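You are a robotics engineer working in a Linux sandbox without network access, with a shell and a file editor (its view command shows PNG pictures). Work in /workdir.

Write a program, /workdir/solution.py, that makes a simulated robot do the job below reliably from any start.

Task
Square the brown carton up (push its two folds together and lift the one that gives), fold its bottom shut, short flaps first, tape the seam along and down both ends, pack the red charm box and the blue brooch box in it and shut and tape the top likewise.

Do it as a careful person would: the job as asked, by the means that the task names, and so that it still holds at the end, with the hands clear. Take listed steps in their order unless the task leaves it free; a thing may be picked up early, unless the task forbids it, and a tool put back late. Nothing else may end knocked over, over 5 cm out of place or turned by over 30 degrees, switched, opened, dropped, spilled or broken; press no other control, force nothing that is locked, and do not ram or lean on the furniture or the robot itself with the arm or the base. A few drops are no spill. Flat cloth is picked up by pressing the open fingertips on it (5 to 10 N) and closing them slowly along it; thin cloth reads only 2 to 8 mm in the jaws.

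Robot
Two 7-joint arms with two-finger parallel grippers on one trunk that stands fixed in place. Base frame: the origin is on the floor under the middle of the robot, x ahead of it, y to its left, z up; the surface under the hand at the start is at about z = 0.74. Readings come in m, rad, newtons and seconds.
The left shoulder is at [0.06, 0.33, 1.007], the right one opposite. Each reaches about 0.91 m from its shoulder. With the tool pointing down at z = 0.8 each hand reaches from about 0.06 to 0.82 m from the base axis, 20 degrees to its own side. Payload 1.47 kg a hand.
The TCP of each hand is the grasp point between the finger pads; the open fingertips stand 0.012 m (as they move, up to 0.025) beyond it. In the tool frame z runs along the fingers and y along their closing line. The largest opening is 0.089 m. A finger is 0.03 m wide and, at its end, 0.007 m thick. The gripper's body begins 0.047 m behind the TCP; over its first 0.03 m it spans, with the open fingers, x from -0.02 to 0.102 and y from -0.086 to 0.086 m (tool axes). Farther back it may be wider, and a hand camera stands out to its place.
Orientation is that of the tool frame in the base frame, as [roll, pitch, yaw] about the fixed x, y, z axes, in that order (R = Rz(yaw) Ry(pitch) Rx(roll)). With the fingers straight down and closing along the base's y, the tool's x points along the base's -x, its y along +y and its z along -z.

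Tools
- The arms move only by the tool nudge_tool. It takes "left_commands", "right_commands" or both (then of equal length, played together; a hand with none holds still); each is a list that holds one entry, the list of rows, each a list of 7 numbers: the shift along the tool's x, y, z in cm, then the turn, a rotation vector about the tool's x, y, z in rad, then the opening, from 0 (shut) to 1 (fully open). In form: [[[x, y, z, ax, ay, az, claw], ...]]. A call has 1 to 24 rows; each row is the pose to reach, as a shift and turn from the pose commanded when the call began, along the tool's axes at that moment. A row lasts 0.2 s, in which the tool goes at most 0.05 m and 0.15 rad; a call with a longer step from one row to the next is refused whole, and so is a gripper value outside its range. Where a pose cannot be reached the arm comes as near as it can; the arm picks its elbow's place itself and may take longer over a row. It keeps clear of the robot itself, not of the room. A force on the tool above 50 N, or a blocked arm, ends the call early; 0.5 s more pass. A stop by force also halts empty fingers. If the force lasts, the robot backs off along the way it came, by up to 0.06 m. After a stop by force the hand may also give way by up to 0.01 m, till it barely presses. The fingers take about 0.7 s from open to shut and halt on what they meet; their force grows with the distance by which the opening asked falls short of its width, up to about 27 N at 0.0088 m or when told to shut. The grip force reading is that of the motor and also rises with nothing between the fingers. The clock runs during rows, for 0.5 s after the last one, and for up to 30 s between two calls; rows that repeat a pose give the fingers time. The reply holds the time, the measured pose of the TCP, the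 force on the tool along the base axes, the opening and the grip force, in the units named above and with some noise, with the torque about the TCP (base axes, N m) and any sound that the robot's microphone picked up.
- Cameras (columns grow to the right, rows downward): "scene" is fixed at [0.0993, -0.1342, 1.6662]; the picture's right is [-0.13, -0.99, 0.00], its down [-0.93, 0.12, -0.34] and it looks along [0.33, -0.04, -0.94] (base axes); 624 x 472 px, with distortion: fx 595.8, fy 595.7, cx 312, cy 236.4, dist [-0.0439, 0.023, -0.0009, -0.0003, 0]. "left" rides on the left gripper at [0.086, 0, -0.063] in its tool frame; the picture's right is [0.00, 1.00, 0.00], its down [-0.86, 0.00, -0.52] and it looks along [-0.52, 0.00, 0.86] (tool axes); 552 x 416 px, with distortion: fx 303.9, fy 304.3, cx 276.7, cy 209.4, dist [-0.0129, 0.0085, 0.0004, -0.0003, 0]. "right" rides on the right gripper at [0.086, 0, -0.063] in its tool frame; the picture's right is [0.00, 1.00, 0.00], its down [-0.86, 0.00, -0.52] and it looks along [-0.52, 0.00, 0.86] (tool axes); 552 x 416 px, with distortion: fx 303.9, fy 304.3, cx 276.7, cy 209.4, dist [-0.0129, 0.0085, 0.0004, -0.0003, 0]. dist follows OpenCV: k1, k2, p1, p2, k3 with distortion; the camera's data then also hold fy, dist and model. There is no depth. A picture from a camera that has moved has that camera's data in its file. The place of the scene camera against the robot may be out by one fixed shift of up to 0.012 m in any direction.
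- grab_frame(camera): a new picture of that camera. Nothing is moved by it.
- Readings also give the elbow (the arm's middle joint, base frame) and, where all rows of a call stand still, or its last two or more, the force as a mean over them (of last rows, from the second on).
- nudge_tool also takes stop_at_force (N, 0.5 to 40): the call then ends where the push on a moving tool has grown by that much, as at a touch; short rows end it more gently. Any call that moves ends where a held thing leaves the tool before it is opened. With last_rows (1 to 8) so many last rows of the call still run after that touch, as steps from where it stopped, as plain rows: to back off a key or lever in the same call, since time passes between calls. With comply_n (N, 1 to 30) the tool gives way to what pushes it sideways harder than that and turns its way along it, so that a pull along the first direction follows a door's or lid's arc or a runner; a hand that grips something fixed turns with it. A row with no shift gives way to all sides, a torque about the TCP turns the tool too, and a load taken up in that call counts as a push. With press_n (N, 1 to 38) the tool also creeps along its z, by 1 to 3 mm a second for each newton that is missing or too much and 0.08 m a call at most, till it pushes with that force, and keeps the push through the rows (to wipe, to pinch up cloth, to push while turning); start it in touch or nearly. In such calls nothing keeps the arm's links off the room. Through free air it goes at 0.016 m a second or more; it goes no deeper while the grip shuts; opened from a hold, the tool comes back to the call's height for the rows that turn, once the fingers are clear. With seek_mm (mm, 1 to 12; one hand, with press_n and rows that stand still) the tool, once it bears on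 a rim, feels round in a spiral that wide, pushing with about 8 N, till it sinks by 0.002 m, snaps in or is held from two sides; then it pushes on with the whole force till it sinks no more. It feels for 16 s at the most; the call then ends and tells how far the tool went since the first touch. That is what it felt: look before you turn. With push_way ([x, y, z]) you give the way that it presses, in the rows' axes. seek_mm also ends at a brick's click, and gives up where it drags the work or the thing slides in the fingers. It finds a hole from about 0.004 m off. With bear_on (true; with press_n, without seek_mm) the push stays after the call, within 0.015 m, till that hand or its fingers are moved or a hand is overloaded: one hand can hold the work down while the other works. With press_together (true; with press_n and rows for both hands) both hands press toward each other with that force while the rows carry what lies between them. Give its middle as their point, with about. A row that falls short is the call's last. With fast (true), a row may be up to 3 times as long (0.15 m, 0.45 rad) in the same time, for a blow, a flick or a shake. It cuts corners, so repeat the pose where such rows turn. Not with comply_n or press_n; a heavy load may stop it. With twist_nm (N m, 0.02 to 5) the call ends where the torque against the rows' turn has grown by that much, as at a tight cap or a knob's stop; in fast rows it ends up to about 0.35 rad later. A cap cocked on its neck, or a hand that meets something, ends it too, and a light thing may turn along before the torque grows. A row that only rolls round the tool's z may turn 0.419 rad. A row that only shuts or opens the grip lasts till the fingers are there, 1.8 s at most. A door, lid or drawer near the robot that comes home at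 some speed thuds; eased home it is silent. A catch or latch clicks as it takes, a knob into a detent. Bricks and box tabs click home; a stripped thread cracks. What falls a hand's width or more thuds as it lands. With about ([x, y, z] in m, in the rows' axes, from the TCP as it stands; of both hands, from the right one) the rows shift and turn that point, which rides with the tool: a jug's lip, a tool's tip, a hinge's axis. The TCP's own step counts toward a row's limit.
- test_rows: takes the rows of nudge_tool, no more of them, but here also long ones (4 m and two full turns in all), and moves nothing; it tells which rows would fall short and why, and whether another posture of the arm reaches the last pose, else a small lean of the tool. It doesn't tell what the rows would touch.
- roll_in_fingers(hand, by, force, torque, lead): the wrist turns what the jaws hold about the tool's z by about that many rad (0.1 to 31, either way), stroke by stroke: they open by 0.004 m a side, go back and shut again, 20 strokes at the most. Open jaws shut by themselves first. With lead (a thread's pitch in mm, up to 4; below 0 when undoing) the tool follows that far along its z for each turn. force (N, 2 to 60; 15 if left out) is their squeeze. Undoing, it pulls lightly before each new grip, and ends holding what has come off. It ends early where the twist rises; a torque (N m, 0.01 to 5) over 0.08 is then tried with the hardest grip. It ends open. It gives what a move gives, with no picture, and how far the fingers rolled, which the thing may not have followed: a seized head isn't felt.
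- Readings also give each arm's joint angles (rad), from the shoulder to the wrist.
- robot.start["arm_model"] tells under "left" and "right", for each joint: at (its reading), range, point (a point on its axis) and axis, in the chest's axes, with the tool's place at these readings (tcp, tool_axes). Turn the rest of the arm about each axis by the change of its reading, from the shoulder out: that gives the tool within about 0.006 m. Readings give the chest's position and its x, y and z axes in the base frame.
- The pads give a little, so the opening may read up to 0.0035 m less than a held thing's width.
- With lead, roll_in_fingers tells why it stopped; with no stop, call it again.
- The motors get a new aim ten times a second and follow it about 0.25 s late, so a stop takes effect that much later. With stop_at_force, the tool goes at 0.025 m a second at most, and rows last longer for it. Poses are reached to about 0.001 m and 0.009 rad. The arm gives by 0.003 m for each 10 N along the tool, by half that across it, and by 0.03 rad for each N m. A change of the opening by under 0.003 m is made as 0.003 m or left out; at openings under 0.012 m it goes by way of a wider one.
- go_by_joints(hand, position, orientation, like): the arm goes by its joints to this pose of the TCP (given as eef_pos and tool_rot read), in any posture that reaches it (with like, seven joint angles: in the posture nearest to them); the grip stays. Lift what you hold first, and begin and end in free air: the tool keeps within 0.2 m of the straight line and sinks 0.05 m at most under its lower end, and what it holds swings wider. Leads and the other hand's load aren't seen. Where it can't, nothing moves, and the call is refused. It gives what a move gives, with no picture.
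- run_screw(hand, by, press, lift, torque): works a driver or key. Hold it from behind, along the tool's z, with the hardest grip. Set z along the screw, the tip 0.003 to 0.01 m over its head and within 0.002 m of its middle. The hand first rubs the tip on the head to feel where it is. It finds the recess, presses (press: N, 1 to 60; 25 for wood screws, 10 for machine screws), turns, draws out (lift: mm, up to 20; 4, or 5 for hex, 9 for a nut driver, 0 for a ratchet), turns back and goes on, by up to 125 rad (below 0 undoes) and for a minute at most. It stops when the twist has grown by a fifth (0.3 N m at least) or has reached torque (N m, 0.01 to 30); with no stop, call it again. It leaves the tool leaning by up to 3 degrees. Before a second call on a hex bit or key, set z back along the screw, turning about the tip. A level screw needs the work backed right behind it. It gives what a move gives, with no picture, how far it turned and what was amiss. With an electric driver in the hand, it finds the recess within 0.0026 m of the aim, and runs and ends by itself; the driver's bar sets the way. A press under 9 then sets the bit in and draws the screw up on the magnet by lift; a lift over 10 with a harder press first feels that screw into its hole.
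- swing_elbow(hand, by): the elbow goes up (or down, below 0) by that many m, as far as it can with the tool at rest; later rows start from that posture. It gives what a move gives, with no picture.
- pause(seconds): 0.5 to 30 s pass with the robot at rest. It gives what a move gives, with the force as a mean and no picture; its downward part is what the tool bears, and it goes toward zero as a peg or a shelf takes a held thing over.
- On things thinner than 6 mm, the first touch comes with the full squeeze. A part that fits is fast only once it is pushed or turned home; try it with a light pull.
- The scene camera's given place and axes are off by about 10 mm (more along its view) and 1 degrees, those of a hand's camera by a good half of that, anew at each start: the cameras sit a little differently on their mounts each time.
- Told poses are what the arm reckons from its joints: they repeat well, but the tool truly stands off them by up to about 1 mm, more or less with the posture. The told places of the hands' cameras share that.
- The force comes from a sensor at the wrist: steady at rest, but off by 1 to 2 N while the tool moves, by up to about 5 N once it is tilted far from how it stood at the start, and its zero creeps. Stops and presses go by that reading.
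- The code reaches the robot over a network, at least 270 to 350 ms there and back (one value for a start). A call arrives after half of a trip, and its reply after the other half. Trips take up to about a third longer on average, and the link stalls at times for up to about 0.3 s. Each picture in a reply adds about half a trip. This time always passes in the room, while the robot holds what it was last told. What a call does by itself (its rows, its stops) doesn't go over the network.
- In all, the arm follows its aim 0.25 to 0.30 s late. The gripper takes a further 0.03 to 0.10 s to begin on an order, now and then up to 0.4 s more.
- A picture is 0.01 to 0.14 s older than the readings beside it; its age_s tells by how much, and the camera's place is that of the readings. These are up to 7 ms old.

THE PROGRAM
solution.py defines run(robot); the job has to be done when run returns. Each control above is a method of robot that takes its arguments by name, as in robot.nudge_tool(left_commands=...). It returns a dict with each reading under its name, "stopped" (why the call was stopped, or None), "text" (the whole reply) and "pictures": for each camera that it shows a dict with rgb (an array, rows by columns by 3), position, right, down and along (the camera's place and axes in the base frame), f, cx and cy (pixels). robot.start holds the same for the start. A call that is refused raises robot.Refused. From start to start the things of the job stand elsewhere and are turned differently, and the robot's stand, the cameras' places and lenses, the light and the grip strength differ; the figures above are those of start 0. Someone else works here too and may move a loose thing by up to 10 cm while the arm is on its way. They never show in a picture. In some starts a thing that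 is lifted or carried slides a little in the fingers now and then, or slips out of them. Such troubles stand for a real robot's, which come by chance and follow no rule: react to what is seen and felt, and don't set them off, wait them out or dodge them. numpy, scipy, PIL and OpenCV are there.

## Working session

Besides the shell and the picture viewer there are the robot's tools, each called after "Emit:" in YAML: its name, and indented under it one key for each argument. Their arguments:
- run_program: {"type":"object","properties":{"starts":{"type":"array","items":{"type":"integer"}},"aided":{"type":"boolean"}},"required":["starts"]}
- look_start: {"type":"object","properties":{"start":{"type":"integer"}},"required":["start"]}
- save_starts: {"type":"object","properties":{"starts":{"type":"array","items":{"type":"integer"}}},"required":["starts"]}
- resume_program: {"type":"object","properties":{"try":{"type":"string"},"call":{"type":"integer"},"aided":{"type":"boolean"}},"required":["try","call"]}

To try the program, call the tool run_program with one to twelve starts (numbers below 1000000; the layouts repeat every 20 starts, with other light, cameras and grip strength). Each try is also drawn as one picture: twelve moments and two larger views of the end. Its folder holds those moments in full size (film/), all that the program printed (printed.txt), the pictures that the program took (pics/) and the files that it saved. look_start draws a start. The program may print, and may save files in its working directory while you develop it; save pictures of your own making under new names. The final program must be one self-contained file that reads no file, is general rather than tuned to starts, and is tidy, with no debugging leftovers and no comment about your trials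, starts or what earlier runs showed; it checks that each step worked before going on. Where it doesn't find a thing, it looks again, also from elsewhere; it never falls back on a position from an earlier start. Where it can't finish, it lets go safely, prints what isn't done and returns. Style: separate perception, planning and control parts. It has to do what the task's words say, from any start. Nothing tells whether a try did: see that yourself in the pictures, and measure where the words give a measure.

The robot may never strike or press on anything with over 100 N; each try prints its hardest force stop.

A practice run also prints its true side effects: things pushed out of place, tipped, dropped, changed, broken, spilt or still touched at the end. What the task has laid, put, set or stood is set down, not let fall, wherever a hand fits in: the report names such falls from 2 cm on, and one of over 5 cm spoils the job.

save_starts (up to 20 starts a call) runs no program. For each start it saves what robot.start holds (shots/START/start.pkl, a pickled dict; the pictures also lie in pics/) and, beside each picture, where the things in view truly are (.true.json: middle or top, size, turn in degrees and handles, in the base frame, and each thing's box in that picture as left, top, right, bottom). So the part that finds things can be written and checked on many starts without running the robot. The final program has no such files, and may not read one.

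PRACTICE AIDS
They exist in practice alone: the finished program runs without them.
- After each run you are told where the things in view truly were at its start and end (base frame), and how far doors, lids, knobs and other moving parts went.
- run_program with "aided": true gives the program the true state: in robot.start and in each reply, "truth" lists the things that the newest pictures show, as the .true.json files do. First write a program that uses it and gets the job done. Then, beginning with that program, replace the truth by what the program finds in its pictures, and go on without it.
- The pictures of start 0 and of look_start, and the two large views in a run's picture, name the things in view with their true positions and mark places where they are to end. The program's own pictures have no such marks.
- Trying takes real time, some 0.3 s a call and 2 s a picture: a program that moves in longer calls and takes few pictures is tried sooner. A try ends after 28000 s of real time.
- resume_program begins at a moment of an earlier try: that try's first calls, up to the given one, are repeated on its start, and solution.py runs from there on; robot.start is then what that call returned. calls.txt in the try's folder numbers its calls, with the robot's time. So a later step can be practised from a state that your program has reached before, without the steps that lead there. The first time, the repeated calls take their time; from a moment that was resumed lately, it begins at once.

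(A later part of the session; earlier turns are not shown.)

```bash
cd /workdir && cat src/35_finding.py src/40_watching.py
```

```text
# ======================================================================================
# Perception: finding things
# ======================================================================================

CELL = 0.004


class Sighting(NamedTuple):
    """support is the share of the thing's outline that the pictures bear out."""
    thing: Thing
    support: float


def find_table(views):
    """The grey top, from its near edge and its sides."""
    xs, ys = np.arange(0.0, 1.3, 0.005), np.arange(-1.0, 0.8, 0.005)
    grid = level_grid(xs, ys, TABLE)
    bright = [view.sample(view.shade[..., 1], view.project(grid)) for view in views]
    greys = [colour_at([view], "grey", grid) for view in views]
    total = 0
    for shade, (grey, seen) in zip(bright, greys):
        usual = shade[(grey > 0.5) & (grid[..., 0] > 0.25) & (grid[..., 0] < 0.7)]
        if len(usual):
            total = total + grey * (shade > np.median(usual) - 0.55)
    top = np.float32(total / np.maximum(sum(seen for _, seen in greys), 1))

    def step(profile):
        return np.convolve(profile, np.r_[np.ones(4), 0, -np.ones(4)] / 4, "same")

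    best = None
    for yaw in np.arange(-20, 20.1, 0.5):
        turned = grid @ turn(UP, yaw).T
        image = View.sample(top, (turned[..., 1::-1] - (ys[0], xs[0])) / 0.005)
        across, along = step(image[(xs > 0.3) & (xs < 0.7)].mean(0)), step(image[:, (ys > -0.45) & (ys < 0.15)].mean(1))
        near = np.argmax(along * (xs > 0.16) * (xs < 0.55))
        right, left = np.argmax(across * (ys < -0.25)), np.argmin(across * (ys > 0))
        sharpness = along[near] + across[right] - across[left]
        if best is None or sharpness > best[0]:
            pose = Pose(turn(UP, yaw) @ vec(xs[near], ys[right], 0), turn(UP, yaw))
            best = sharpness, Table(pose, ys[left] - ys[right])
    return best[1] if best[0] > 0.9 else None


def find_leaflet(views, table):
    """Blocks round the leaflet that stands at the back, from the features on its face."""
    i, j, a, b = matched_rays(views)
    p, R = np.array([view.pose.p for view in views]), np.array([view.pose.R for view in views])
    a, b, base = np.einsum("nij,nj->ni", R[i], a), np.einsum("nij,nj->ni", R[j], b), p[j] - p[i]
    normal = np.cross(a, b)
    points = p[i] + a * ((np.cross(base, b) * normal).sum(1) / (normal ** 2).sum(1))[:, None]
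    sure = (norm(normal) > 0.2) & (np.abs((base * unit(normal)).sum(1)) < 0.002)
    points = points[sure & (points[:, 2] > TABLE + 0.02) & (points[:, 2] < TABLE + 0.3) & (table.inset(points) > 0)]
    if len(points) < 30:
        return None
    terms = np.c_[np.ones(len(points)), points[:, 1], points[:, 2] - TABLE]
    picks = np.random.default_rng(0).integers(len(points), size=(200, 3))
    planes = (np.linalg.pinv(terms[picks]) @ points[picks, :1])[..., 0]
    face = np.abs(planes @ terms.T - points[:, 0]) < 0.005
    face = face[face.sum(1).argmax()]
    foot, drift, slant = np.linalg.lstsq(terms[face], points[face, 0], rcond=None)[0]
    axes = frame(UP, vec(1, -drift, 0))
    sideways = np.percentile((points[face] - vec(foot, 0, 0)) @ axes[:, 1], (0.5, 99.5))
    half = max(LEAFLET_SIZE[1] / 2, LEAFLET_SIZE[1] - 0.02 - np.ptp(sideways) / 2)
    stand = Pose(vec(foot, 0, TABLE) + axes[:, 1] * sideways.mean(), axes)
    lean = np.degrees(np.arctan(slant * axes[0, 0]))
    front = Pose(stand.p, axes @ turn(vec(0, 1, 0), lean))
    return [Block.between((0, -half, 0), (0.06, half, LEAFLET_SIZE[2] / cos(lean)), front),
            Block.between((0.1, -half, 0), (LEAFLET_SIZE[0], half, LEAFLET_SIZE[2] * 0.75), stand)]


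def likely_places(views, thing, centre, reach, yaws, table, count):
    """The thing at the few places and turns where its colours fit best."""
    marks = thing.marks()
    pad = int(max(norm(mark.points).max() for mark in marks) / CELL) + 2
    cells = 2 * int(reach / CELL / 2)
    xs, ys = (c + CELL * np.arange(-cells - pad, cells + pad + 1) for c in centre[:2])
    scores = np.zeros((len(yaws), cells + 1, cells + 1), np.float32)
    for mark in marks:
        grid = level_grid(xs, ys, mark.z)
        image = np.float32(colour_at(views, mark.colour, grid)[0] * (table.inset(grid) > -0.03))
        image = cv2.GaussianBlur(image, (0, 0), 0.8) * (mark.weight / len(mark.points))
        for score, yaw in zip(scores, yaws):
            for i, j in np.round(mark.points @ turn(UP, yaw)[:2, :2].T / CELL).astype(int) + pad:
                score += image[i:i + 2 * cells + 1:2, j:j + 2 * cells + 1:2]
    places = []
    for _ in range(count):
        k, i, j = np.unravel_index(scores.argmax(), scores.shape)
        if scores[k, i, j] > 0.2:
            places.append(thing.placed(vec(xs[pad + 2 * i], ys[pad + 2 * j]), yaws[k]))
        scores[np.abs(wrap(yaws - yaws[k])) < 9, max(i - 1, 0):i + 2, max(j - 1, 0):j + 2] = 0
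    return places


def outline(view, solids):
    """Points along the solids' outline in a view: two vertex numbers, share, outward normal, colour."""
    vertices = np.concatenate([solid.vertices for solid in solids])
    pixels, depths = np.float32(view.project(vertices)), (vertices - view.pose.p) @ view.pose.R[:, 2]
    covered = {solid.colour: np.zeros(view.clear.shape, np.uint8) for solid in solids}
    rows, first = [], 0
    for solid in solids:
        own = slice(first, first + len(solid.vertices))
        ring, first = first + cv2.convexHull(pixels[own], returnPoints=False)[:, 0], own.stop
        if depths[own].min() < 0.02:
            continue
        cv2.fillConvexPoly(covered[solid.colour], np.int32(pixels[ring] * 16), 1, cv2.LINE_8, 4)
        for a, b in zip(ring, np.roll(ring, -1)):
            dx, dy = pixels[b] - pixels[a]
            count = int(np.hypot(dx, dy) / 6 + 0.6) * bool(solid.colour)
            rows += [(a, b, (k + 0.5) / count, dy, -dx, list(covered).index(solid.colour)) for k in range(count)]
    rows = np.array(rows).reshape(-1, 6)
    a, b, share, normals = rows[:, 0].astype(int), rows[:, 1].astype(int), rows[:, 2:3], unit(rows[:, 3:5])
    colours = np.array(list(covered))[rows[:, 5].astype(int)]
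    at = view.project(vertices[a] * (1 - share) + vertices[b] * share)
    keep = np.minimum(view.sample(view.clear, at + 5 * normals), view.sample(view.clear, at - 5 * normals)) > 0.99
    for colour, mask in covered.items():
        outside = view.sample(mask, at + 2.2 * normals) + view.sample(mask, at + 5 * normals) == 0
        keep &= outside | (colours != colour) & bool(colour)
    return a[keep], b[keep], share[keep], normals[keep], colours[keep]


def nearest_edges(view, at, normals, colours, window):
    """How many pixels outward the colour really ends, and how clearly."""
    offsets = np.arange(-window - 4, window + 4.1, 0.5)
    pixels = at[:, None] + normals[:, None] * offsets[:, None]
    tangents = normals[:, None, ::-1] * (1, -1)
    rgb = 1 + sum(view.sample(view.soft, pixels + k * tangents) for k in (-1.5, 0, 1.5)) / 3
    like = np.zeros(pixels.shape[:2])
    for colour in set(colours):
        like[colours == colour] = view.sample(view.likeness(colour), pixels[colours == colour])
    change, usual = rgb[:, 10:-6] - rgb[:, 6:-10], rgb[:, 8:-8]
    lighter = (change * unit(usual)).sum(-1)
    strength = np.hypot(norm(change - lighter[..., None] * unit(usual)), 0.2 * lighter) / norm(usual)
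    inside = np.maximum.reduce([like[:, k:k - 16] for k in (0, 2, 4)])
    clarity = strength * inside * view.sample(view.clear, pixels[:, 8:-8] + 3 * normals[:, None]) * (1 - 0.85 * np.maximum(like[:, 13:-3], like[:, 15:-1]))
    peak = (clarity / (1 + (offsets[8:-8] / (1.5 * window)) ** 2)).argmax(1)
    near = strength * (np.abs(np.arange(strength.shape[1]) - peak[:, None]) <= 3)
    near = np.maximum(near - 0.6 * near.max(1, keepdims=True), 0) + 1e-12
    return near @ offsets[8:-8] / near.sum(1), np.clip(clarity[np.arange(len(peak)), peak] / 0.03, 0, 1)


def fit_outline(views, solids_for, doubts, windows=(12, 8, 5, 3, 3)):
    """The changes, of about the size of doubts, with which a model's outline lies on the pictures' edges."""
    x, support = np.zeros(len(doubts)), 0.0
    for window in windows:
        solids = solids_for(x * doubts)
        shapes = np.array([np.concatenate([solid.vertices for solid in solids_for((x + nudge) * doubts)])
                           for nudge in np.r_[np.zeros((1, len(x))), 0.01 * np.eye(len(x))]])
        found = []
        for view in views:
            a, b, share, normals, colours = outline(view, solids)
            if len(a) > 3:
                at = view.project(shapes[:, a] * (1 - share) + shapes[:, b] * share)
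                slopes = ((at[1:] - at[0]) * normals).sum(-1).T / 0.01
                found.append((slopes, *nearest_edges(view, at[0], normals, colours, window)))
        if sum(len(f[0]) for f in found) < 20:
            return x * doubts, 0.0
        slopes, gaps, clarity = map(np.concatenate, zip(*found))
        step = np.zeros(len(x))
        for scale in (window, window / 2, window / 3, window / 3):
            weight = 0.2 * clarity / (1 + ((gaps - slopes @ step) / scale) ** 2) ** 2
            step = np.linalg.solve(slopes.T * weight @ slopes + np.eye(len(x)), slopes.T @ (weight * gaps) - x)
        x = x + step
        support = float(np.mean((clarity > 0.4) & (np.abs(gaps - slopes @ step) < 2)))
    return x * doubts, support


def refine(views, thing):
    change, support = fit_outline(views, lambda x: thing.varied(x).solids(), thing.doubts())
    return Sighting(thing.varied(change), support)


def bare_share(views, thing):
    """The share of a thing's silhouette in which the pictures show the bare table."""
    bare = []
    for view in views:
        covered = np.zeros(view.clear.shape, np.uint8)
        for solid in sorted(thing.solids(), key=lambda solid: not solid.colour):
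            cv2.fillConvexPoly(covered, cv2.convexHull(np.int32(view.project(solid.vertices))), int(bool(solid.colour)))
        bare.append(view.likeness("grey")[cv2.erode(covered, np.ones((5, 5))) * view.clear > 0])
    return np.concatenate(bare).sum() / (1 + sum(map(len, bare)))


def refine_held(views, thing, pinch):
    """A thing in the jaws may have slid along the pads, which lie across its y, and turned about the pinch.

    The fit's other changes only take up the camera's errors.
    """
    def slid(x):
        R = from_rotvec(x[3:])
        return replace(thing, pose=thing.pose.carry(Pose(pinch - R @ pinch + x[:3], R)))

    doubts = vec(0.01, 0.0007, 0.004, 0.008, 0.1, 0.008)
    fits = [fit_outline(views, lambda x: slid(x).solids(), doubts, (40, 24, 12, 8, 5, 5)[first:]) for first in (3, 1, 0)]
    change, support = next(fit for fit in fits if fit[1] > max(support for _, support in fits) - 0.05)
    return Sighting(slid(change * (1, 0, 1, 0, 1, 0)), support)


def find(views, thing, table, reach=None, turns=180):
    """The best sighting of a thing within reach of where it is thought to be, or else on the whole table."""
    centre = thing.pose.p if reach else table.pose.points(vec(TABLE_DEPTH / 2, table.width / 2, 0))
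    yaws = thing.yaw + np.arange(-turns, turns + 1, 5.0)
    guesses = likely_places(views, thing, centre, reach or table.width / 2 + 0.05, yaws, table, 3)
    return max((refine(views, guess) for guess in guesses + [thing] * bool(reach)),
               key=lambda sighting: sighting.support, default=Sighting(thing, 0.0))


def right_way_round(views, flat):
    """A flat carton's outline fits two ways; the slots of its upper layer tell which is true."""
    def slot_darkness(carton):
        level = Pose(at_height(carton.pose.p, TABLE + 0.01), turn(UP, carton.yaw))
        spots = level.points(level_grid(np.arange(-0.044, -0.017, 0.001), np.r_[-115:-55:5, 60:120:5] / 1000, 0.0))
        depth = 0.0
        for view in views:
            pixels = view.project(spots)
            seen = view.sample(view.clear, pixels).min(0) > 0.99
            if seen.sum() > 5:
                profile = view.sample(view.shade[..., 1], pixels)[:, seen].mean(1)
                depth += np.median(profile) - profile.min()
        return depth

    return refine(views, max((flat, flat.moved(0, 0, 180)), key=slot_darkness))


def tape_shown(views, carton, end=0):
    """For stretches of the seam, or of the end at 1 or -1, whether tape shows there; None where no view tells.

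    Tape differs in tint from the card beside it.
    """
    up = carton.upper_end * UP
    if end:
        normal, middles = end * X, [end * X * (HALF_LENGTH + BOARD) + up * height for height in (0.038, 0.024, 0.009)]
    else:
        normal, middles = up, [X * along + up * (LONG_HINGE + BOARD) for along in np.linspace(-0.094, 0.094, 10)]
    across = vec(-0.055, -0.047, -0.014, -0.008, 0.008, 0.014, 0.047, 0.055)[:, None, None] * Y
    verdicts = []
    for middle in middles:
        patch = carton.pose.points(middle + across + np.linspace(-0.004, 0.004, 5)[:, None] * np.cross(Y, normal))
        contrasts = []
        for view in views:
            pixels = view.project(patch)
            facing = unit(view.pose.p - carton.pose.points(middle)) @ carton.pose.R @ normal
            if facing > 0.35 and view.sample(view.clear, pixels).min() > 0.99:
                tints = view.sample(view.tint, pixels).mean(1)
                contrasts.append(norm(tints[2:6] - tints[[0, 1, 6, 7]].mean(0)).min())
        verdicts.append(bool(max(contrasts) > 0.055) if contrasts else None)
    return verdicts


def shows_inside(views, carton, box):
    """Whether a good part of a box's lid shows on the carton's floor."""
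    length, width, height = BOX_SIZES[box.colour]
    spots = level_grid(np.arange(-HALF_LENGTH, HALF_LENGTH, CELL), np.arange(-HALF_WIDTH, HALF_WIDTH, CELL), height)
    spots = at_height(carton.pose.p, carton.floor_height) + spots @ turn(UP, carton.yaw).T
    return max(colour_at([view], box.colour, spots)[0].sum() for view in views) * CELL ** 2 > 0.15 * length * width


# ======================================================================================
# Perception: keeping track
# ======================================================================================


def enough_support(thing):
    upright_gun = isinstance(thing, Gun) and thing.upper_side > 0
    return 0.6 if isinstance(thing, Carton) else 0.55 if upright_gun else 0.4


def believed(sighting):
    return sighting.support >= enough_support(sighting.thing)


class Eyes:
    """Takes pictures and corrects them by what is known of each camera."""

    def __init__(self, hands):
        self.hands, self.mounts, self.greys = hands, {}, {}

    def calibrate(self, views):
        self.mounts = calibrate(views)
        for camera, mount in self.mounts.items():
            self.greys[camera] = table_tint([view.correct(mount, (0, 0)) for view in views if view.camera == camera])
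        for view in views:
            self.corrected(view)

    def corrected(self, view):
        return view.correct(self.mounts[view.camera], self.greys[view.camera])

    def look(self, *cameras):
        return [self.corrected(self.hands.picture(camera)) for camera in cameras or ("scene", *SIDES)]


def first_world(views):
    """The table and all that is on it, from pictures alone."""
    table = find_table(views)
    leaflet = table and find_leaflet(views, table)
    if not table:
        raise Setback("the table was not found")
    world = World(table, leaflet or [Block.between((0.34, 0, 0), (TABLE_DEPTH, table.width, TABLE + 0.28), table.pose)])
    for thing in (Carton.flat(), Box.lying("red"), Box.lying("blue"), Gun.lying()):
        sighting = find(views, thing, table)
        if not believed(sighting):
            raise Setback(f"the {thing.name} was not found")
        world.things[thing.name] = sighting.thing
    world.things["carton"] = right_way_round(views, world.things["carton"]).thing
    return world


def unhidden(views, world, thing):
    """The views, blind where other things may hide a small thing or be taken for it."""
    others = [block for name, known in world.things.items() if name != thing.name for block in known.blocks()]
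    return views if thing.name == "carton" else [view.without(others) for view in views]


def follow_up(views, world, guesses, anywhere=False):
    """The best sighting of a thing that is in one of some states: where it is expected, near there, or anywhere."""
    def merit(sighting):
        """A box's pale base looks like the table, so that does not count against it."""
        return sighting.support - (0 if isinstance(sighting.thing, Box) else 4 * bare_share(views, sighting.thing))

    def best_of(sightings):
        return max(sightings, key=lambda sighting: merit(sighting) + 0.04 * (sighting is sightings[0]))

    def doubtful(sighting):
        return sighting.support < enough_support(sighting.thing) + 0.15

    views = unhidden(views, world, guesses[0])
    best = best_of([refine(views, guess) for guess in guesses])
    if doubtful(best):
        best = best_of([find(views, guess, world.table, 0.13, 60) for guess in guesses])
    if anywhere:
        best = best_of([best] + [find(views, guess, world.table) for guess in guesses + guesses[0].upsets()])
    return best


def has_moved(views, world, thing):
    """Whether a thing is not where it is expected, or else fits clearly better elsewhere."""
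    here, best = refine(unhidden(views, world, thing), thing), follow_up(views, world, [thing])
    likelier = best if best.support > here.support + 0.15 else here
    return here.support < 0.2 or likelier.thing.distance(thing) > 0.018
```

```bash
cd /workdir && cat src/50_motion_planning.py src/55_skills.py
```

```text
# ======================================================================================
# Planning: postures and routes
# ======================================================================================

FINGER_SPHERES = 6
NO_LOAD = np.zeros((0, 4))
ROUTE_MARGIN = 0.025


class Track(NamedTuple):
    """The postures that an arm takes along a path, with its hull and the path's stage at each."""
    choice: tuple
    stages: list
    q: np.ndarray
    centres: np.ndarray
    radii: np.ndarray
    cost: float

    def gap(self, other):
        """The least distance from another arm that moves in step."""
        return sphere_gap(self.centres, self.radii, other.centres, other.radii).min()

    def gap_during(self, stages, other):
        """The least distance, in some stages, from another arm anywhere on its track."""
        return sphere_gap(self.centres[np.isin(self.stages, stages), None], self.radii, other.centres, other.radii).min()


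def sphere_gap(centres, radii, other_centres, other_radii):
    squares = (centres ** 2).sum(-1)[..., :, None] + (other_centres ** 2).sum(-1)[..., None, :]
    apart = np.sqrt(np.maximum(squares - 2 * centres @ other_centres.swapaxes(-1, -2), 0))
    return (apart - radii[:, None] - other_radii).min((-1, -2))


def block_gaps(centres, radii, blocks):
    gaps = np.ones(centres.shape[:-1])
    for block in blocks:
        gaps = np.minimum(gaps, block.distance(centres) - radii)
    return gaps


def self_gap(centres, radii):
    return sphere_gap(centres[..., Arm.WRIST:, :], radii[Arm.WRIST:], centres[..., :Arm.TRUNK, :], radii[:Arm.TRUNK])


class Planner:
    """Finds postures for tool paths, and routes between postures, clear of what stands around."""

    def __init__(self, arms):
        self.arms = arms
        self.random = np.random.default_rng(1)

    def tracks(self, side, skill, choices, blocks, work=(), load=NO_LOAD, near=None, start=None, seeds=5):
        """The workable ways for one arm to do a skill with any of some choices, cheapest first.

        Fingers and load may touch the table. The hand may touch the work, the arm's links may not.
        """
        arm, paths = self.arms[side], [skill(*choice) for choice in choices]
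        blocks = [*blocks, self.arms[other(side)].pedestal]
        stages = [stage for stage, poses in paths[0].items() for _ in poses]
        paths = [sum(path.values(), []) for path in paths]
        p = np.array([[pose.p for pose in path] for path in paths])
        R = np.array([[pose.R for pose in path] for path in paths])
        hand = np.array([np.r_[hand_spheres(pose.grip), load] for pose in paths[0]])
        body = len(hand[0]) - len(load) - FINGER_SPHERES
        tool = p[:, :, None] + hand[..., :3] @ R.swapaxes(-1, -2)
        gaps = block_gaps(tool, hand[0, :, 3], blocks)
        gaps[..., :body] = np.minimum(gaps[..., :body], tool[..., :body, 2] - hand[0, :body, 3] - TABLE) - 0.003
        room = gaps.min((1, 2))
        stretch = norm(p - 0.22 * R[..., 2] - arm.shoulder)
        index = np.flatnonzero((room > 0) & (stretch.max(1) < 0.76) & (stretch.min(1) > 0.16))
        if not len(index):
            return []
        if start is None:
            q, index = arm.seeds(p[index, 0], R[index, 0], seeds).reshape(-1, 7), np.repeat(index, seeds)
        else:
            q = np.tile(start, (len(index), 1))
        postures = np.zeros((len(index), 0, 7))
        for t in range(p.shape[1]):
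            fresh = t == 0 and start is None
            q, miss = arm.solve(p[index, t], R[index, t], q, 8 if fresh else 4,
                                0.1 * fresh * (np.arange(len(q)) % 2)[:, None])
            good = (miss < 0.001) & (arm.leeway(q) > 0.12)
            q, index, postures = q[good], index[good], np.concatenate([postures, q[:, None]], 1)[good]
            if not len(index):
                return []
        centres, radii = arm.hull(postures, hand)
        links = slice(Arm.TRUNK, len(Arm.LINKS))
        link_room = np.minimum(block_gaps(centres[..., links, :], radii[links], [*blocks, *work]),
                               centres[..., links, 2] - radii[links] - TABLE).min((1, 2)) - 0.008
        room = np.minimum(room[index], np.minimum(link_room, self_gap(centres, radii).min(1) + 0.01))
        travel = 0.05 + 4 * norm(np.diff(p, axis=1)) + norm(to_rotvec(R[:, 1:] @ R[:, :-1].swapaxes(-1, -2)))
        haste = np.abs(np.diff(postures, axis=1)).max(2) / travel[index]
        cost = (np.abs(postures - arm.REST).max(1) @ vec(0.15, 0.2, 0.2, 0.15, 0.12, 0.08, 0.05)
                + 4 * np.maximum(0, 0.45 - arm.leeway(postures).min(1))
                + 2 * np.maximum(0, 0.9 - postures[..., 3].min(1))
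                + 0.5 * np.maximum(0, haste.max(1, initial=0) - 1.5)
                + 30 * np.maximum(0, 0.02 - room))
        if near is not None:
            cost += 0.06 * norm(postures[:, 0] - near)
        return [Track(choices[index[i]], stages, postures[i], centres[i], radii, cost[i])
                for i in np.argsort(cost) if room[i] > 0]

    def pair(self, skill, variants, blocks, work=(), depth=12):
        """The cheapest tracks, by side, for a skill whose two roles the arms share; None if there are none."""
        pairs = []
        for role in (1, -1):
            left = self.tracks("left", skill, [(role, *v) for v in variants], blocks, work)
            right = left and self.tracks("right", skill, [(-role, *v) for v in variants], blocks, work)
            pairs += itertools.product(left[:depth], right[:depth])
        for a, b in sorted(pairs, key=lambda two: two[0].cost + two[1].cost):
            if a.gap(b) > 0.004:
                return {"left": a, "right": b}
        return None

    def route(self, side, start, goal, hand, blocks, other_hull, cares=()):
        """Postures that lead from start to goal by straight joint moves; None if there is no way.

        cares give margins, for the tool's place and axes, that are to stay above zero or else no worse than
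        at the route's ends. All but the first are given up, one by one, where they leave no way.
        """
        arm = self.arms[side]
        floors = [min(0, *care(*arm.forward(np.array([start, goal]))[:2])) - 0.01 for care in cares]

        def room(q):
            centres, radii = arm.hull(q, hand)
            moving, sizes = centres[..., Arm.TRUNK:, :], radii[Arm.TRUNK:]
            gaps = np.minimum(block_gaps(moving, sizes, blocks), moving[..., 2] - sizes - TABLE).min(-1)
            gaps = np.minimum(gaps, sphere_gap(moving, sizes, *other_hull))
            gaps = np.minimum(gaps, self_gap(centres, radii) + ROUTE_MARGIN)
            for care, floor in zip(cares, floors):
                gaps = np.where(care(*arm.forward(q)[:2]) > floor, gaps, -1.0)
            return gaps

        if sphere_gap(*arm.hull(goal, hand), *other_hull) < 0:
            return None
        ends = [(end, room(end) - 0.004) for end in (start, goal)]

        def free(a, b, samples):
            q = a[..., None, :] + (b - a)[..., None, :] * np.linspace(0, 1, samples)[:, None]
            needed = np.minimum.reduce([least + 0.025 * norm(q - end) for end, least in ends])
            return (room(q) >= np.minimum(needed, ROUTE_MARGIN)).all(-1)

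        def first_free(routes):
            routes.sort(key=lambda r: norm(np.diff([start, *r], axis=0)).sum())
            for r in routes[:12]:
                if all(free(a, b, 48) for a, b in zip([start, *r], r)):
                    return r
            return None

        found = first_free([[goal]])
        for spread in (0.25, 0.5, 0.9):
            if found:
                break
            share = self.random.uniform(size=(2, 160, 1))
            vias = start + (goal - start) * share[0]
            vias[:, :6] += 0.6 * share[1] * (arm.REST - vias)[:, :6]
            vias = arm.within_limits(vias + spread * self.random.normal(size=vias.shape) * (arm.SPREAD + 0.2))
            vias = vias[(room(vias) > ROUTE_MARGIN) & (arm.leeway(vias) > 0.12)]
            out, back = free(start, vias, 14), free(goal, vias, 14)
            found = first_free([[via, goal] for via in vias[out & back]])
            if not found and out.any() and back.any():
                a, b = map(np.array, zip(*itertools.product(vias[out][:16], vias[back][:16])))
                linked = free(a, b, 14)
                found = first_free([[x, y, goal] for x, y in zip(a[linked], b[linked])])
        if not found and len(cares) > 1:
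            return self.route(side, start, goal, hand, blocks, other_hull, cares[:-1])
        return found


def carrying_cares(grasp, table):
    """A load is never turned over, and is best carried level and low over the table, in case it slips."""
    def upright(R):
        return (R @ grasp.R[2])[..., 2]

    return (lambda p, R: upright(R) + 0.3, lambda p, R: table.inset(p) - 0.04,
            lambda p, R: TABLE + 0.33 - p[..., 2], lambda p, R: upright(R) - cos(25))


def camera_pose(eye, target, roll, grip=1.0):
    """The tool pose for a picture from eye toward target; with no roll the picture's top is ahead."""
    axes = frame(target - eye, vec(0.0, -1.0, 0.0)) @ turn(UP, roll)
    return Pose(eye, axes).carry(CAMERA_MOUNT.inverse()).gripping(grip)


# ======================================================================================
# Planning: skills
#
# A skill gives one hand's path as named stages, each a list of poses; the first pose hovers clear
# of the work. In skills for two hands, role is 1 or -1 and tells which side of the carton is whose.
# ======================================================================================

HOVER = 0.10
OVERFOLD = 136
GUN_GRASP = Pose(vec(-0.205, 0.033, 0.0), frame(leaning(X, 45), X))


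def located(origin, **stages):
    return {name: [origin.carry(pose) for pose in poses] for name, poses in stages.items()}


def level_frame(thing, z, role=1):
    return Pose(at_height(thing.pose.p, z), turn(UP, thing.yaw + (role < 0) * 180))


def glide(start, goal, t):
    """A level frame part of the way between two things' places; it turns by the shorter way."""
    return Pose(at_height(start.pose.p * (1 - t) + goal.pose.p * t, TABLE),
                turn(UP, start.yaw + t * wrap(goal.yaw - start.yaw)))


def dragging(start, goal, role, spot, lean, roll):
    """Press a fingertip on the carton, which is flat or yields till it is, and slide it."""
    spot = role * vec(*spot, 0.0)
    touch = touching(spot + UP * 3 * BOARD, UP, frame(leaning(-unit(spot), lean), turn(UP, roll) @ spot))
    first, last = glide(start, goal, 0), glide(start, goal, 1)
    near, above = (touch.shifted(UP * (2 * HALF_WIDTH * sin(start.skew) + gap)) for gap in (0.007, HOVER - 0.005))
    return {**located(first, hover=[above], near=[near], touch=[touch]),
            "slide": [glide(start, goal, t).carry(touch) for t in np.linspace(0, 1, 7)[1:]],
            **located(last, leave=[above])}


def fold_stop(skew, press, camera):
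    """A shut finger that backs the fold which stays on the table."""
    lean = np.interp(skew, (45, 90), (0, 36))
    edge = vec(press - HALF_LENGTH - np.interp(skew, (30, 90), (0, BOARD)), 0, 0.0015 + 2 * FINGER_THICKNESS * sin(lean))
    return tip_at(edge - (X * cos(lean) + UP * sin(lean)) * FINGER_THICKNESS, frame(leaning(X, lean), Y * camera))


def fold_lifter(skew, press, camera, grip=0.5):
    """Half-open jaws that lift the other fold with one pad and come to sit astride it."""
    wall, span = X * cos(skew) + UP * sin(skew), grip * JAW_SPAN
    fold = vec(HALF_LENGTH, 0, BOARD) + 2 * HALF_WIDTH * wall
    if skew >= 85:
        lean = (180 - skew) / 2
        pad = fold + BOARD * (UP + X * (1 + cos(skew)) / sin(skew)) - wall * (span * sin(lean) / sin(skew) + press)
    else:
        lean, depth = np.interp(skew, (10, 60, 85), (20, 40, 47)), np.interp(skew, (2, 10, 45, 75), (-4, 0, 15, 24))
        slope = max(skew, 90 - lean)
        pad = fold + BOARD * np.cross(Y, wall) - depth / 1000 * (X * cos(slope) + UP * sin(slope)) - X * press
    return tip_at(pad + (UP * sin(lean) - X * cos(lean)) * span / 2, frame(leaning(-X, lean), Y * camera), grip)


def squaring(carton, role, camera):
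    """Push the folds together while one is lifted, then fold past square, for the card springs back.

    The backing finger has to make way for that, so the lifting hand first pins the carton to the table.
    Its jaws open a little further at each stage, or the robot would take the fold for a held thing.
    """
    def astride(grip, skews, presses):
        return [hand(skew, press, grip=grip) for skew, press in np.broadcast(skews, presses)]

    origin = level_frame(carton, TABLE).carry(Pose(-X * HALF_WIDTH * cos(carton.skew), np.eye(3)))
    hand = partial(fold_lifter if role > 0 else fold_stop, camera=camera)
    steps = (((2, 0.004), (8, 0.012), (12, 0.016), (20, 0.011), (30, 0.004)),
             ((45, 0.002), (60, 0.001), (75, 0.001), (90, 0.0)))
    ready = hand(np.clip(carton.skew, 2, 80), -0.008)
    near = ready.shifted(-ready.R[:, 2] * np.interp(carton.skew, (2, 30), (0.02, 0.05)))
    pop, rise = ([hand(skew, press) for skew, press in part if skew > carton.skew - 3] for part in steps)
    if role > 0:
        skews = np.r_[92, 92, 94, np.linspace(100, OVERFOLD, 7)]
        pin = astride(0.54, (90, 92), (0.0, 0.011))
        overfold = astride(0.58, skews, np.interp(skews, (100, 125), (0.011, 0.003)))
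        back = astride(0.62, np.linspace(OVERFOLD, 85, 6), 0.002)
        leave = [back[-1].shifted((X + UP) * d).gripping(0.66) for d in (0.008, 0.075)]
    else:
        clear = [rise[-1].shifted(by) for by in ((UP - X) * 0.03, vec(-0.13, 0, 0.17))]
        pin, overfold, back, leave = rise[-1:] * 2, rise[-1:] + clear + clear[-1:] * 7, clear[-1:] * 6, clear[-1:] * 2
    return located(origin, hover=[near.shifted(UP * 0.08)], near=[near], down=[ready], pop=pop or [ready], rise=rise,
                   pin=pin, overfold=overfold, back=back, leave=leave)


def quarter_turn(carton, axis, sense, spot, swing):
    """The carton along a quarter turn about its own x or y, on the way to a spot and swung about the upright."""
    def at(t):
        tipped = carton.tipped(carton.pose.R[:, axis], 90 * sense * t)
        return tipped.moved(*(spot - tipped.pose.p)[:2] * t, swing * t)
    return [carton] + [at(t) for t in np.linspace(0, 1, 9)]


def tipping(course, axis, sense, role, cone, bias, grip=0.6):
    """Pinch opposite walls between the hands' fingertips, turn the carton just clear of the table and set it down."""
    start, end = course[0].pose, course[-1].pose
    pivot, half = start.R[:, axis], (HALF_LENGTH, HALF_WIDTH)[axis] + BOARD
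    inward = -role * pivot
    R = frame(inward * cos(cone) - turn(pivot, bias - 45 * sense) @ UP * sin(cone), -inward)
    touch = start.inverse().carry(touching(start.p - inward * half, -inward, R, grip))

    def hand(pose, press, lift=0.0):
        return pose.carry(touch.shifted(inward @ start.R * press)).shifted(UP * lift)

    return {"hover": [hand(start, -0.03, HOVER)], "near": [hand(start, -0.015)], "pinch": [hand(start, 0.004)],
            "turn": [hand(carton.pose, 0.004, 0.014) for carton in course[1:]], "down": [hand(end, 0.004)],
            "release": [hand(end, -0.02)], "leave": [hand(end, -0.05, HOVER + 0.03)]}


def carrying(start, goal, lift, role, camera):
    """Take the carton by a standing long flap and move it."""
    flap_top = start.pose.p[2] - TABLE + LONG_HINGE + FLAP
    hold = tip_at(vec(0, role * (HALF_WIDTH + BOARD / 2), flap_top - 0.045), frame(-UP, X * camera))
    above, around = hold.shifted(UP * 0.085).gripping(0.5), hold.gripping(0.5)
    return {**located(glide(start, goal, 0), hover=[above], near=[around]),
            "carry": [glide(start, goal, t).carry(hold.shifted(UP * lift)) for t in np.linspace(0, 1, 7)],
            **located(glide(start, goal, 1), down=[hold], release=[around], leave=[above])}


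def flap_push(hinge, angle, radius, lean):
    """The shut hand against a flap at an angle; the hinge's middle is given from the carton's."""
    outward = unit(at_height(hinge, 0))
    along, face = UP * cos(angle) - outward * sin(angle), UP * sin(angle) + outward * cos(angle)
    return touching(hinge + along * radius + face * BOARD, face, frame(leaning(-outward, lean), outward))


def short_folding(carton, deepest, role):
    """Push the short flaps in, further than they are to stay; the hands' pushes cancel, so the carton stays put."""
    def push(angle):
        return flap_push(vec(HALF_LENGTH, 0, SHORT_HINGE), angle, 0.058, 15)

    return located(level_frame(carton, carton.pose.p[2], role), hover=[push(-22).shifted(UP * 0.07)], near=[push(-22)],
                   fold=[push(a) for a in np.linspace(-5, deepest, 11)], back=[push(a) for a in np.linspace(117, 45, 5)],
                   leave=[push(45).shifted(vec(0.06, 0, 0.09))])


def long_folding(carton, first, role, lean=37):
    """Fold the long flaps in, one after the other.

    Raised short flaps would jam them, so the second hand's open jaws hold those down till the first flap does.
    A push from the side would tip the carton over, so the fingers' ends bear down on the flap's edge.
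    """
    hinge, R = vec(0, HALF_WIDTH, LONG_HINGE), frame(leaning(-Y, lean), Y)

    def push(angle):
        if angle > 90 - lean:
            return flap_push(hinge, angle, 0.056, lean)
        edge = hinge + turn(X, angle) @ vec(0, BOARD, FLAP)
        return tip_at(edge + R @ vec(np.interp(angle, (0, 50), (-0.002, 0.012)), 0, 0.004), R)

    ready, fold = push(0).shifted(-R[:, 2] * 0.015), [push(a) for a in np.linspace(0, 100, 9)]
    if role == first:
        stages = dict(hover=[ready.shifted(UP * 0.04)], near=[ready], hold=[ready], first=fold,
                      cross=fold[-1:] * 3, second=fold[-1:] * 9)
    else:
        hold = tip_at(vec(0, 0.031, SHORT_HINGE + BOARD - 0.018), frame(-UP, Y), 1.0)
        stages = dict(hover=[hold.shifted(UP * 0.13)], near=[hold.shifted(UP * 0.06)], hold=[hold], first=[hold] * 9,
                      cross=[hold.shifted(UP * 0.13), ready.shifted(UP * 0.03), ready], second=fold)
    return located(level_frame(carton, carton.pose.p[2], role), **stages,
                   back=[flap_push(hinge, a, 0.056, lean) for a in np.linspace(83, 15, 5)],
                   leave=[flap_push(hinge, 15, 0.056, lean).shifted(vec(0, 0.04, 0.07))])


def shutting(carton, direction, camera, lean, twist):
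    """Press both long flaps shut ahead of the tape gun, a finger on each."""
    R = frame(leaning(heading(twist), lean), heading(twist) * camera)
    spot = X * 0.065 + heading(twist) * FINGER_HALF_WIDTH * np.sign(lean)
    steps = ((0.055, 1.0), (0.04, 0.85), (0.03, 0.75), (0.02, 0.62), (0.01, 0.55), (0.003, 0.52), (-0.006, 0.52))
    press = [touching(spot + UP * z, UP, R, min(1.0, grip / cos(twist) + abs(twist) / 250)) for z, grip in steps]
    return located(level_frame(carton, carton.lid_height, direction), hover=[press[0].shifted(UP * 0.05)], press=press)


def steadying(carton, direction, camera, lean, toward):
    """Press on the taped part of the lid, behind the tape gun, so that the carton does not slide."""
    touch = touching(X * -0.06, UP, frame(leaning(heading(toward), lean), heading(toward) * camera))
    return located(level_frame(carton, carton.lid_height, direction),
                   hover=[touch.shifted(UP * 0.07)], press=[touch.shifted(-UP * 0.003)])


def taping(carton, grasp, direction):
    """Roll the gun up one end, along the seam and down the other end, and tilt its blade through the tape."""
    def gun(along, height, tilt):
        nose = leaning(-X, tilt)
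        return Pose(vec(along, 0, height), np.column_stack([nose, np.cross(Y, nose), Y])).carry(grasp)

    wall, lid, tails = HALF_LENGTH + BOARD + ROLLER, ROLLER - 0.005, (-0.014, -0.031, -0.05)
    return located(
        level_frame(carton, carton.lid_height, direction),
        hover=[gun(-wall - 0.03, 0.0, 5)],
        near=[gun(-wall - 0.012, tails[-1], 5)],
        climb=[gun(0.012 - wall, height, 5) for height in reversed(tails)],
        onto=[gun(0.007 - wall, 0.004, 5), gun(-0.104, lid + 0.003, 5)],
        start=[gun(-0.095, lid, 5), gun(-0.05, lid, 5)],
        along=[gun(0.0, lid, 15), gun(0.045, lid - 0.001, 32), gun(0.088, lid - 0.003, 50)],
        corner=[gun(wall - 0.008, lid + 0.001, 50), gun(wall + 0.001, 0.002, 50), gun(wall + 0.005, -0.006, 50),
                gun(wall + 0.005, tails[0], 50)],
        down=[gun(wall - 0.008, height, 50) for height in tails],
        cut=[gun(wall - 0.007, tails[-1], 41), gun(wall - 0.004, tails[-1], 35)],
        leave=[gun(wall + 0.025, tails[-1] + 0.005, 35), gun(wall + 0.03, 0.06, 35)])


def gun_taking(gun):
    """Take the gun by its handle. Its nose would droop, but the tilted hand's palm props its tail."""
    around = GUN_GRASP.gripping(0.55)
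    return located(gun.pose, hover=[around.shifted(vec(0.01, 0, 0.085))], near=[around],
                   lift=[GUN_GRASP.shifted(UP * 0.03), GUN_GRASP.shifted(vec(0.04, 0, 0.09))])


def righting_course(gun, goal):
    """A fallen gun on its way to a goal; one that lies the wrong way up is there tilted onto its roll."""
    lift = UP * 0.02 * (not gun.upper_side)
    across = [Gun(gun.pose.toward(goal.pose, t).shifted(lift)) for t in np.linspace(0, 1, 7)]
    return [gun, *across, *(map(goal.rolled, (20, 40, 58, 74)) if gun.upper_side < 0 else [goal])]


def righting(course, camera, lean):
    """Lead a gun by its handle, with its head on the table; carry one that stands by its roll, and nudge it over."""
    gun = course[0]
    up = gun.pose.R[2]
    spot, grip = (GUN_GRASP.p - X * 0.022, 0.7) if gun.upper_side else (ROLL_CENTRE + up * 0.03, 1.0)
    grasp = Pose(spot, frame(X * sin(lean) - up * cos(lean), X * camera))
    first, *holds, last = (there.pose.carry(grasp) for there in course)
    around, free = first.gripping(grip), last.gripping(grip)
    if gun.upper_side:
        leave = [free._replace(R=hold.R) for hold in reversed(holds[6:])]
    else:
        arc = ((0.012, 0.0), (0.05, 0.024), (0.1, 0.024))
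        leave = [free.shifted(UP * rise - course[-1].pose.R[:, 2] * by) for by, rise in arc]
    return dict(hover=[around.shifted(UP * 0.085)], near=[around], carry=[hold.shifted(UP * 0.003) for hold in holds],
                down=[last], release=[free], leave=[*leave, leave[-1].shifted(UP * 0.085)])


def putting_back(thing, grasp, open_grip):
    """Set a thing down where it is to lie, and let go of it."""
    free = grasp.gripping(open_grip)
    return located(thing.pose, hover=[grasp.shifted(vec(0.02, 0, 0.09))], near=[grasp.shifted(UP * 0.02)], down=[grasp],
                   release=[free], leave=[free.shifted(vec(0.01, 0, 0.085))])


class Berth(NamedTuple):
    """A box's place in the carton, and how the hand holds it so as to fit in there too."""
    along: float
    across: float
    yaw: float
    roll: float
    pitch: float
    offset: float


BERTHS = {"red": Berth(0.036, -0.010, 39, -8, -24, 0.027), "blue": Berth(-0.047, 0.018, 33, 12, 7, -0.019)}


def box_grasp(box):
    berth, grip = BERTHS[box.colour], 2 * box.half[1] / JAW_SPAN
    R = turn(Y, berth.pitch) @ np.diag([1.0, -1.0, -1.0])
    return tip_at(vec(berth.offset, 0, box.half[2] - 0.014), R, grip).gripping(grip - 0.004 / JAW_SPAN)


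def box_taking(box, end):
    hold = box_grasp(box)
    around = hold.gripping(1.0)
    return located(level_frame(box, box.pose.p[2], end), hover=[around.shifted(UP * 0.08)], near=[around],
                   lift=[hold.shifted(UP * 0.02), hold.shifted(UP * 0.09)])


def packing(carton, box, grasp, end, mirror):
    """Lower a box to its berth, or to the berth's mirror image, and let go of it."""
    berth = BERTHS[box.colour]
    R = turn(UP, berth.yaw * mirror) @ turn(X, berth.roll * mirror)
    hold = Pose(vec(berth.along, berth.across * mirror, np.abs(R[2]) @ box.half), R).carry(grasp)
    free = hold.gripping((2 * box.half[1] + 0.006) / JAW_SPAN)
    return located(level_frame(carton, carton.floor_height, end), hover=[hold.shifted(UP * 0.195)], near=[hold.shifted(UP * 0.016)],
                   down=[hold], release=[free], leave=[free.shifted(UP * 0.195)])
```

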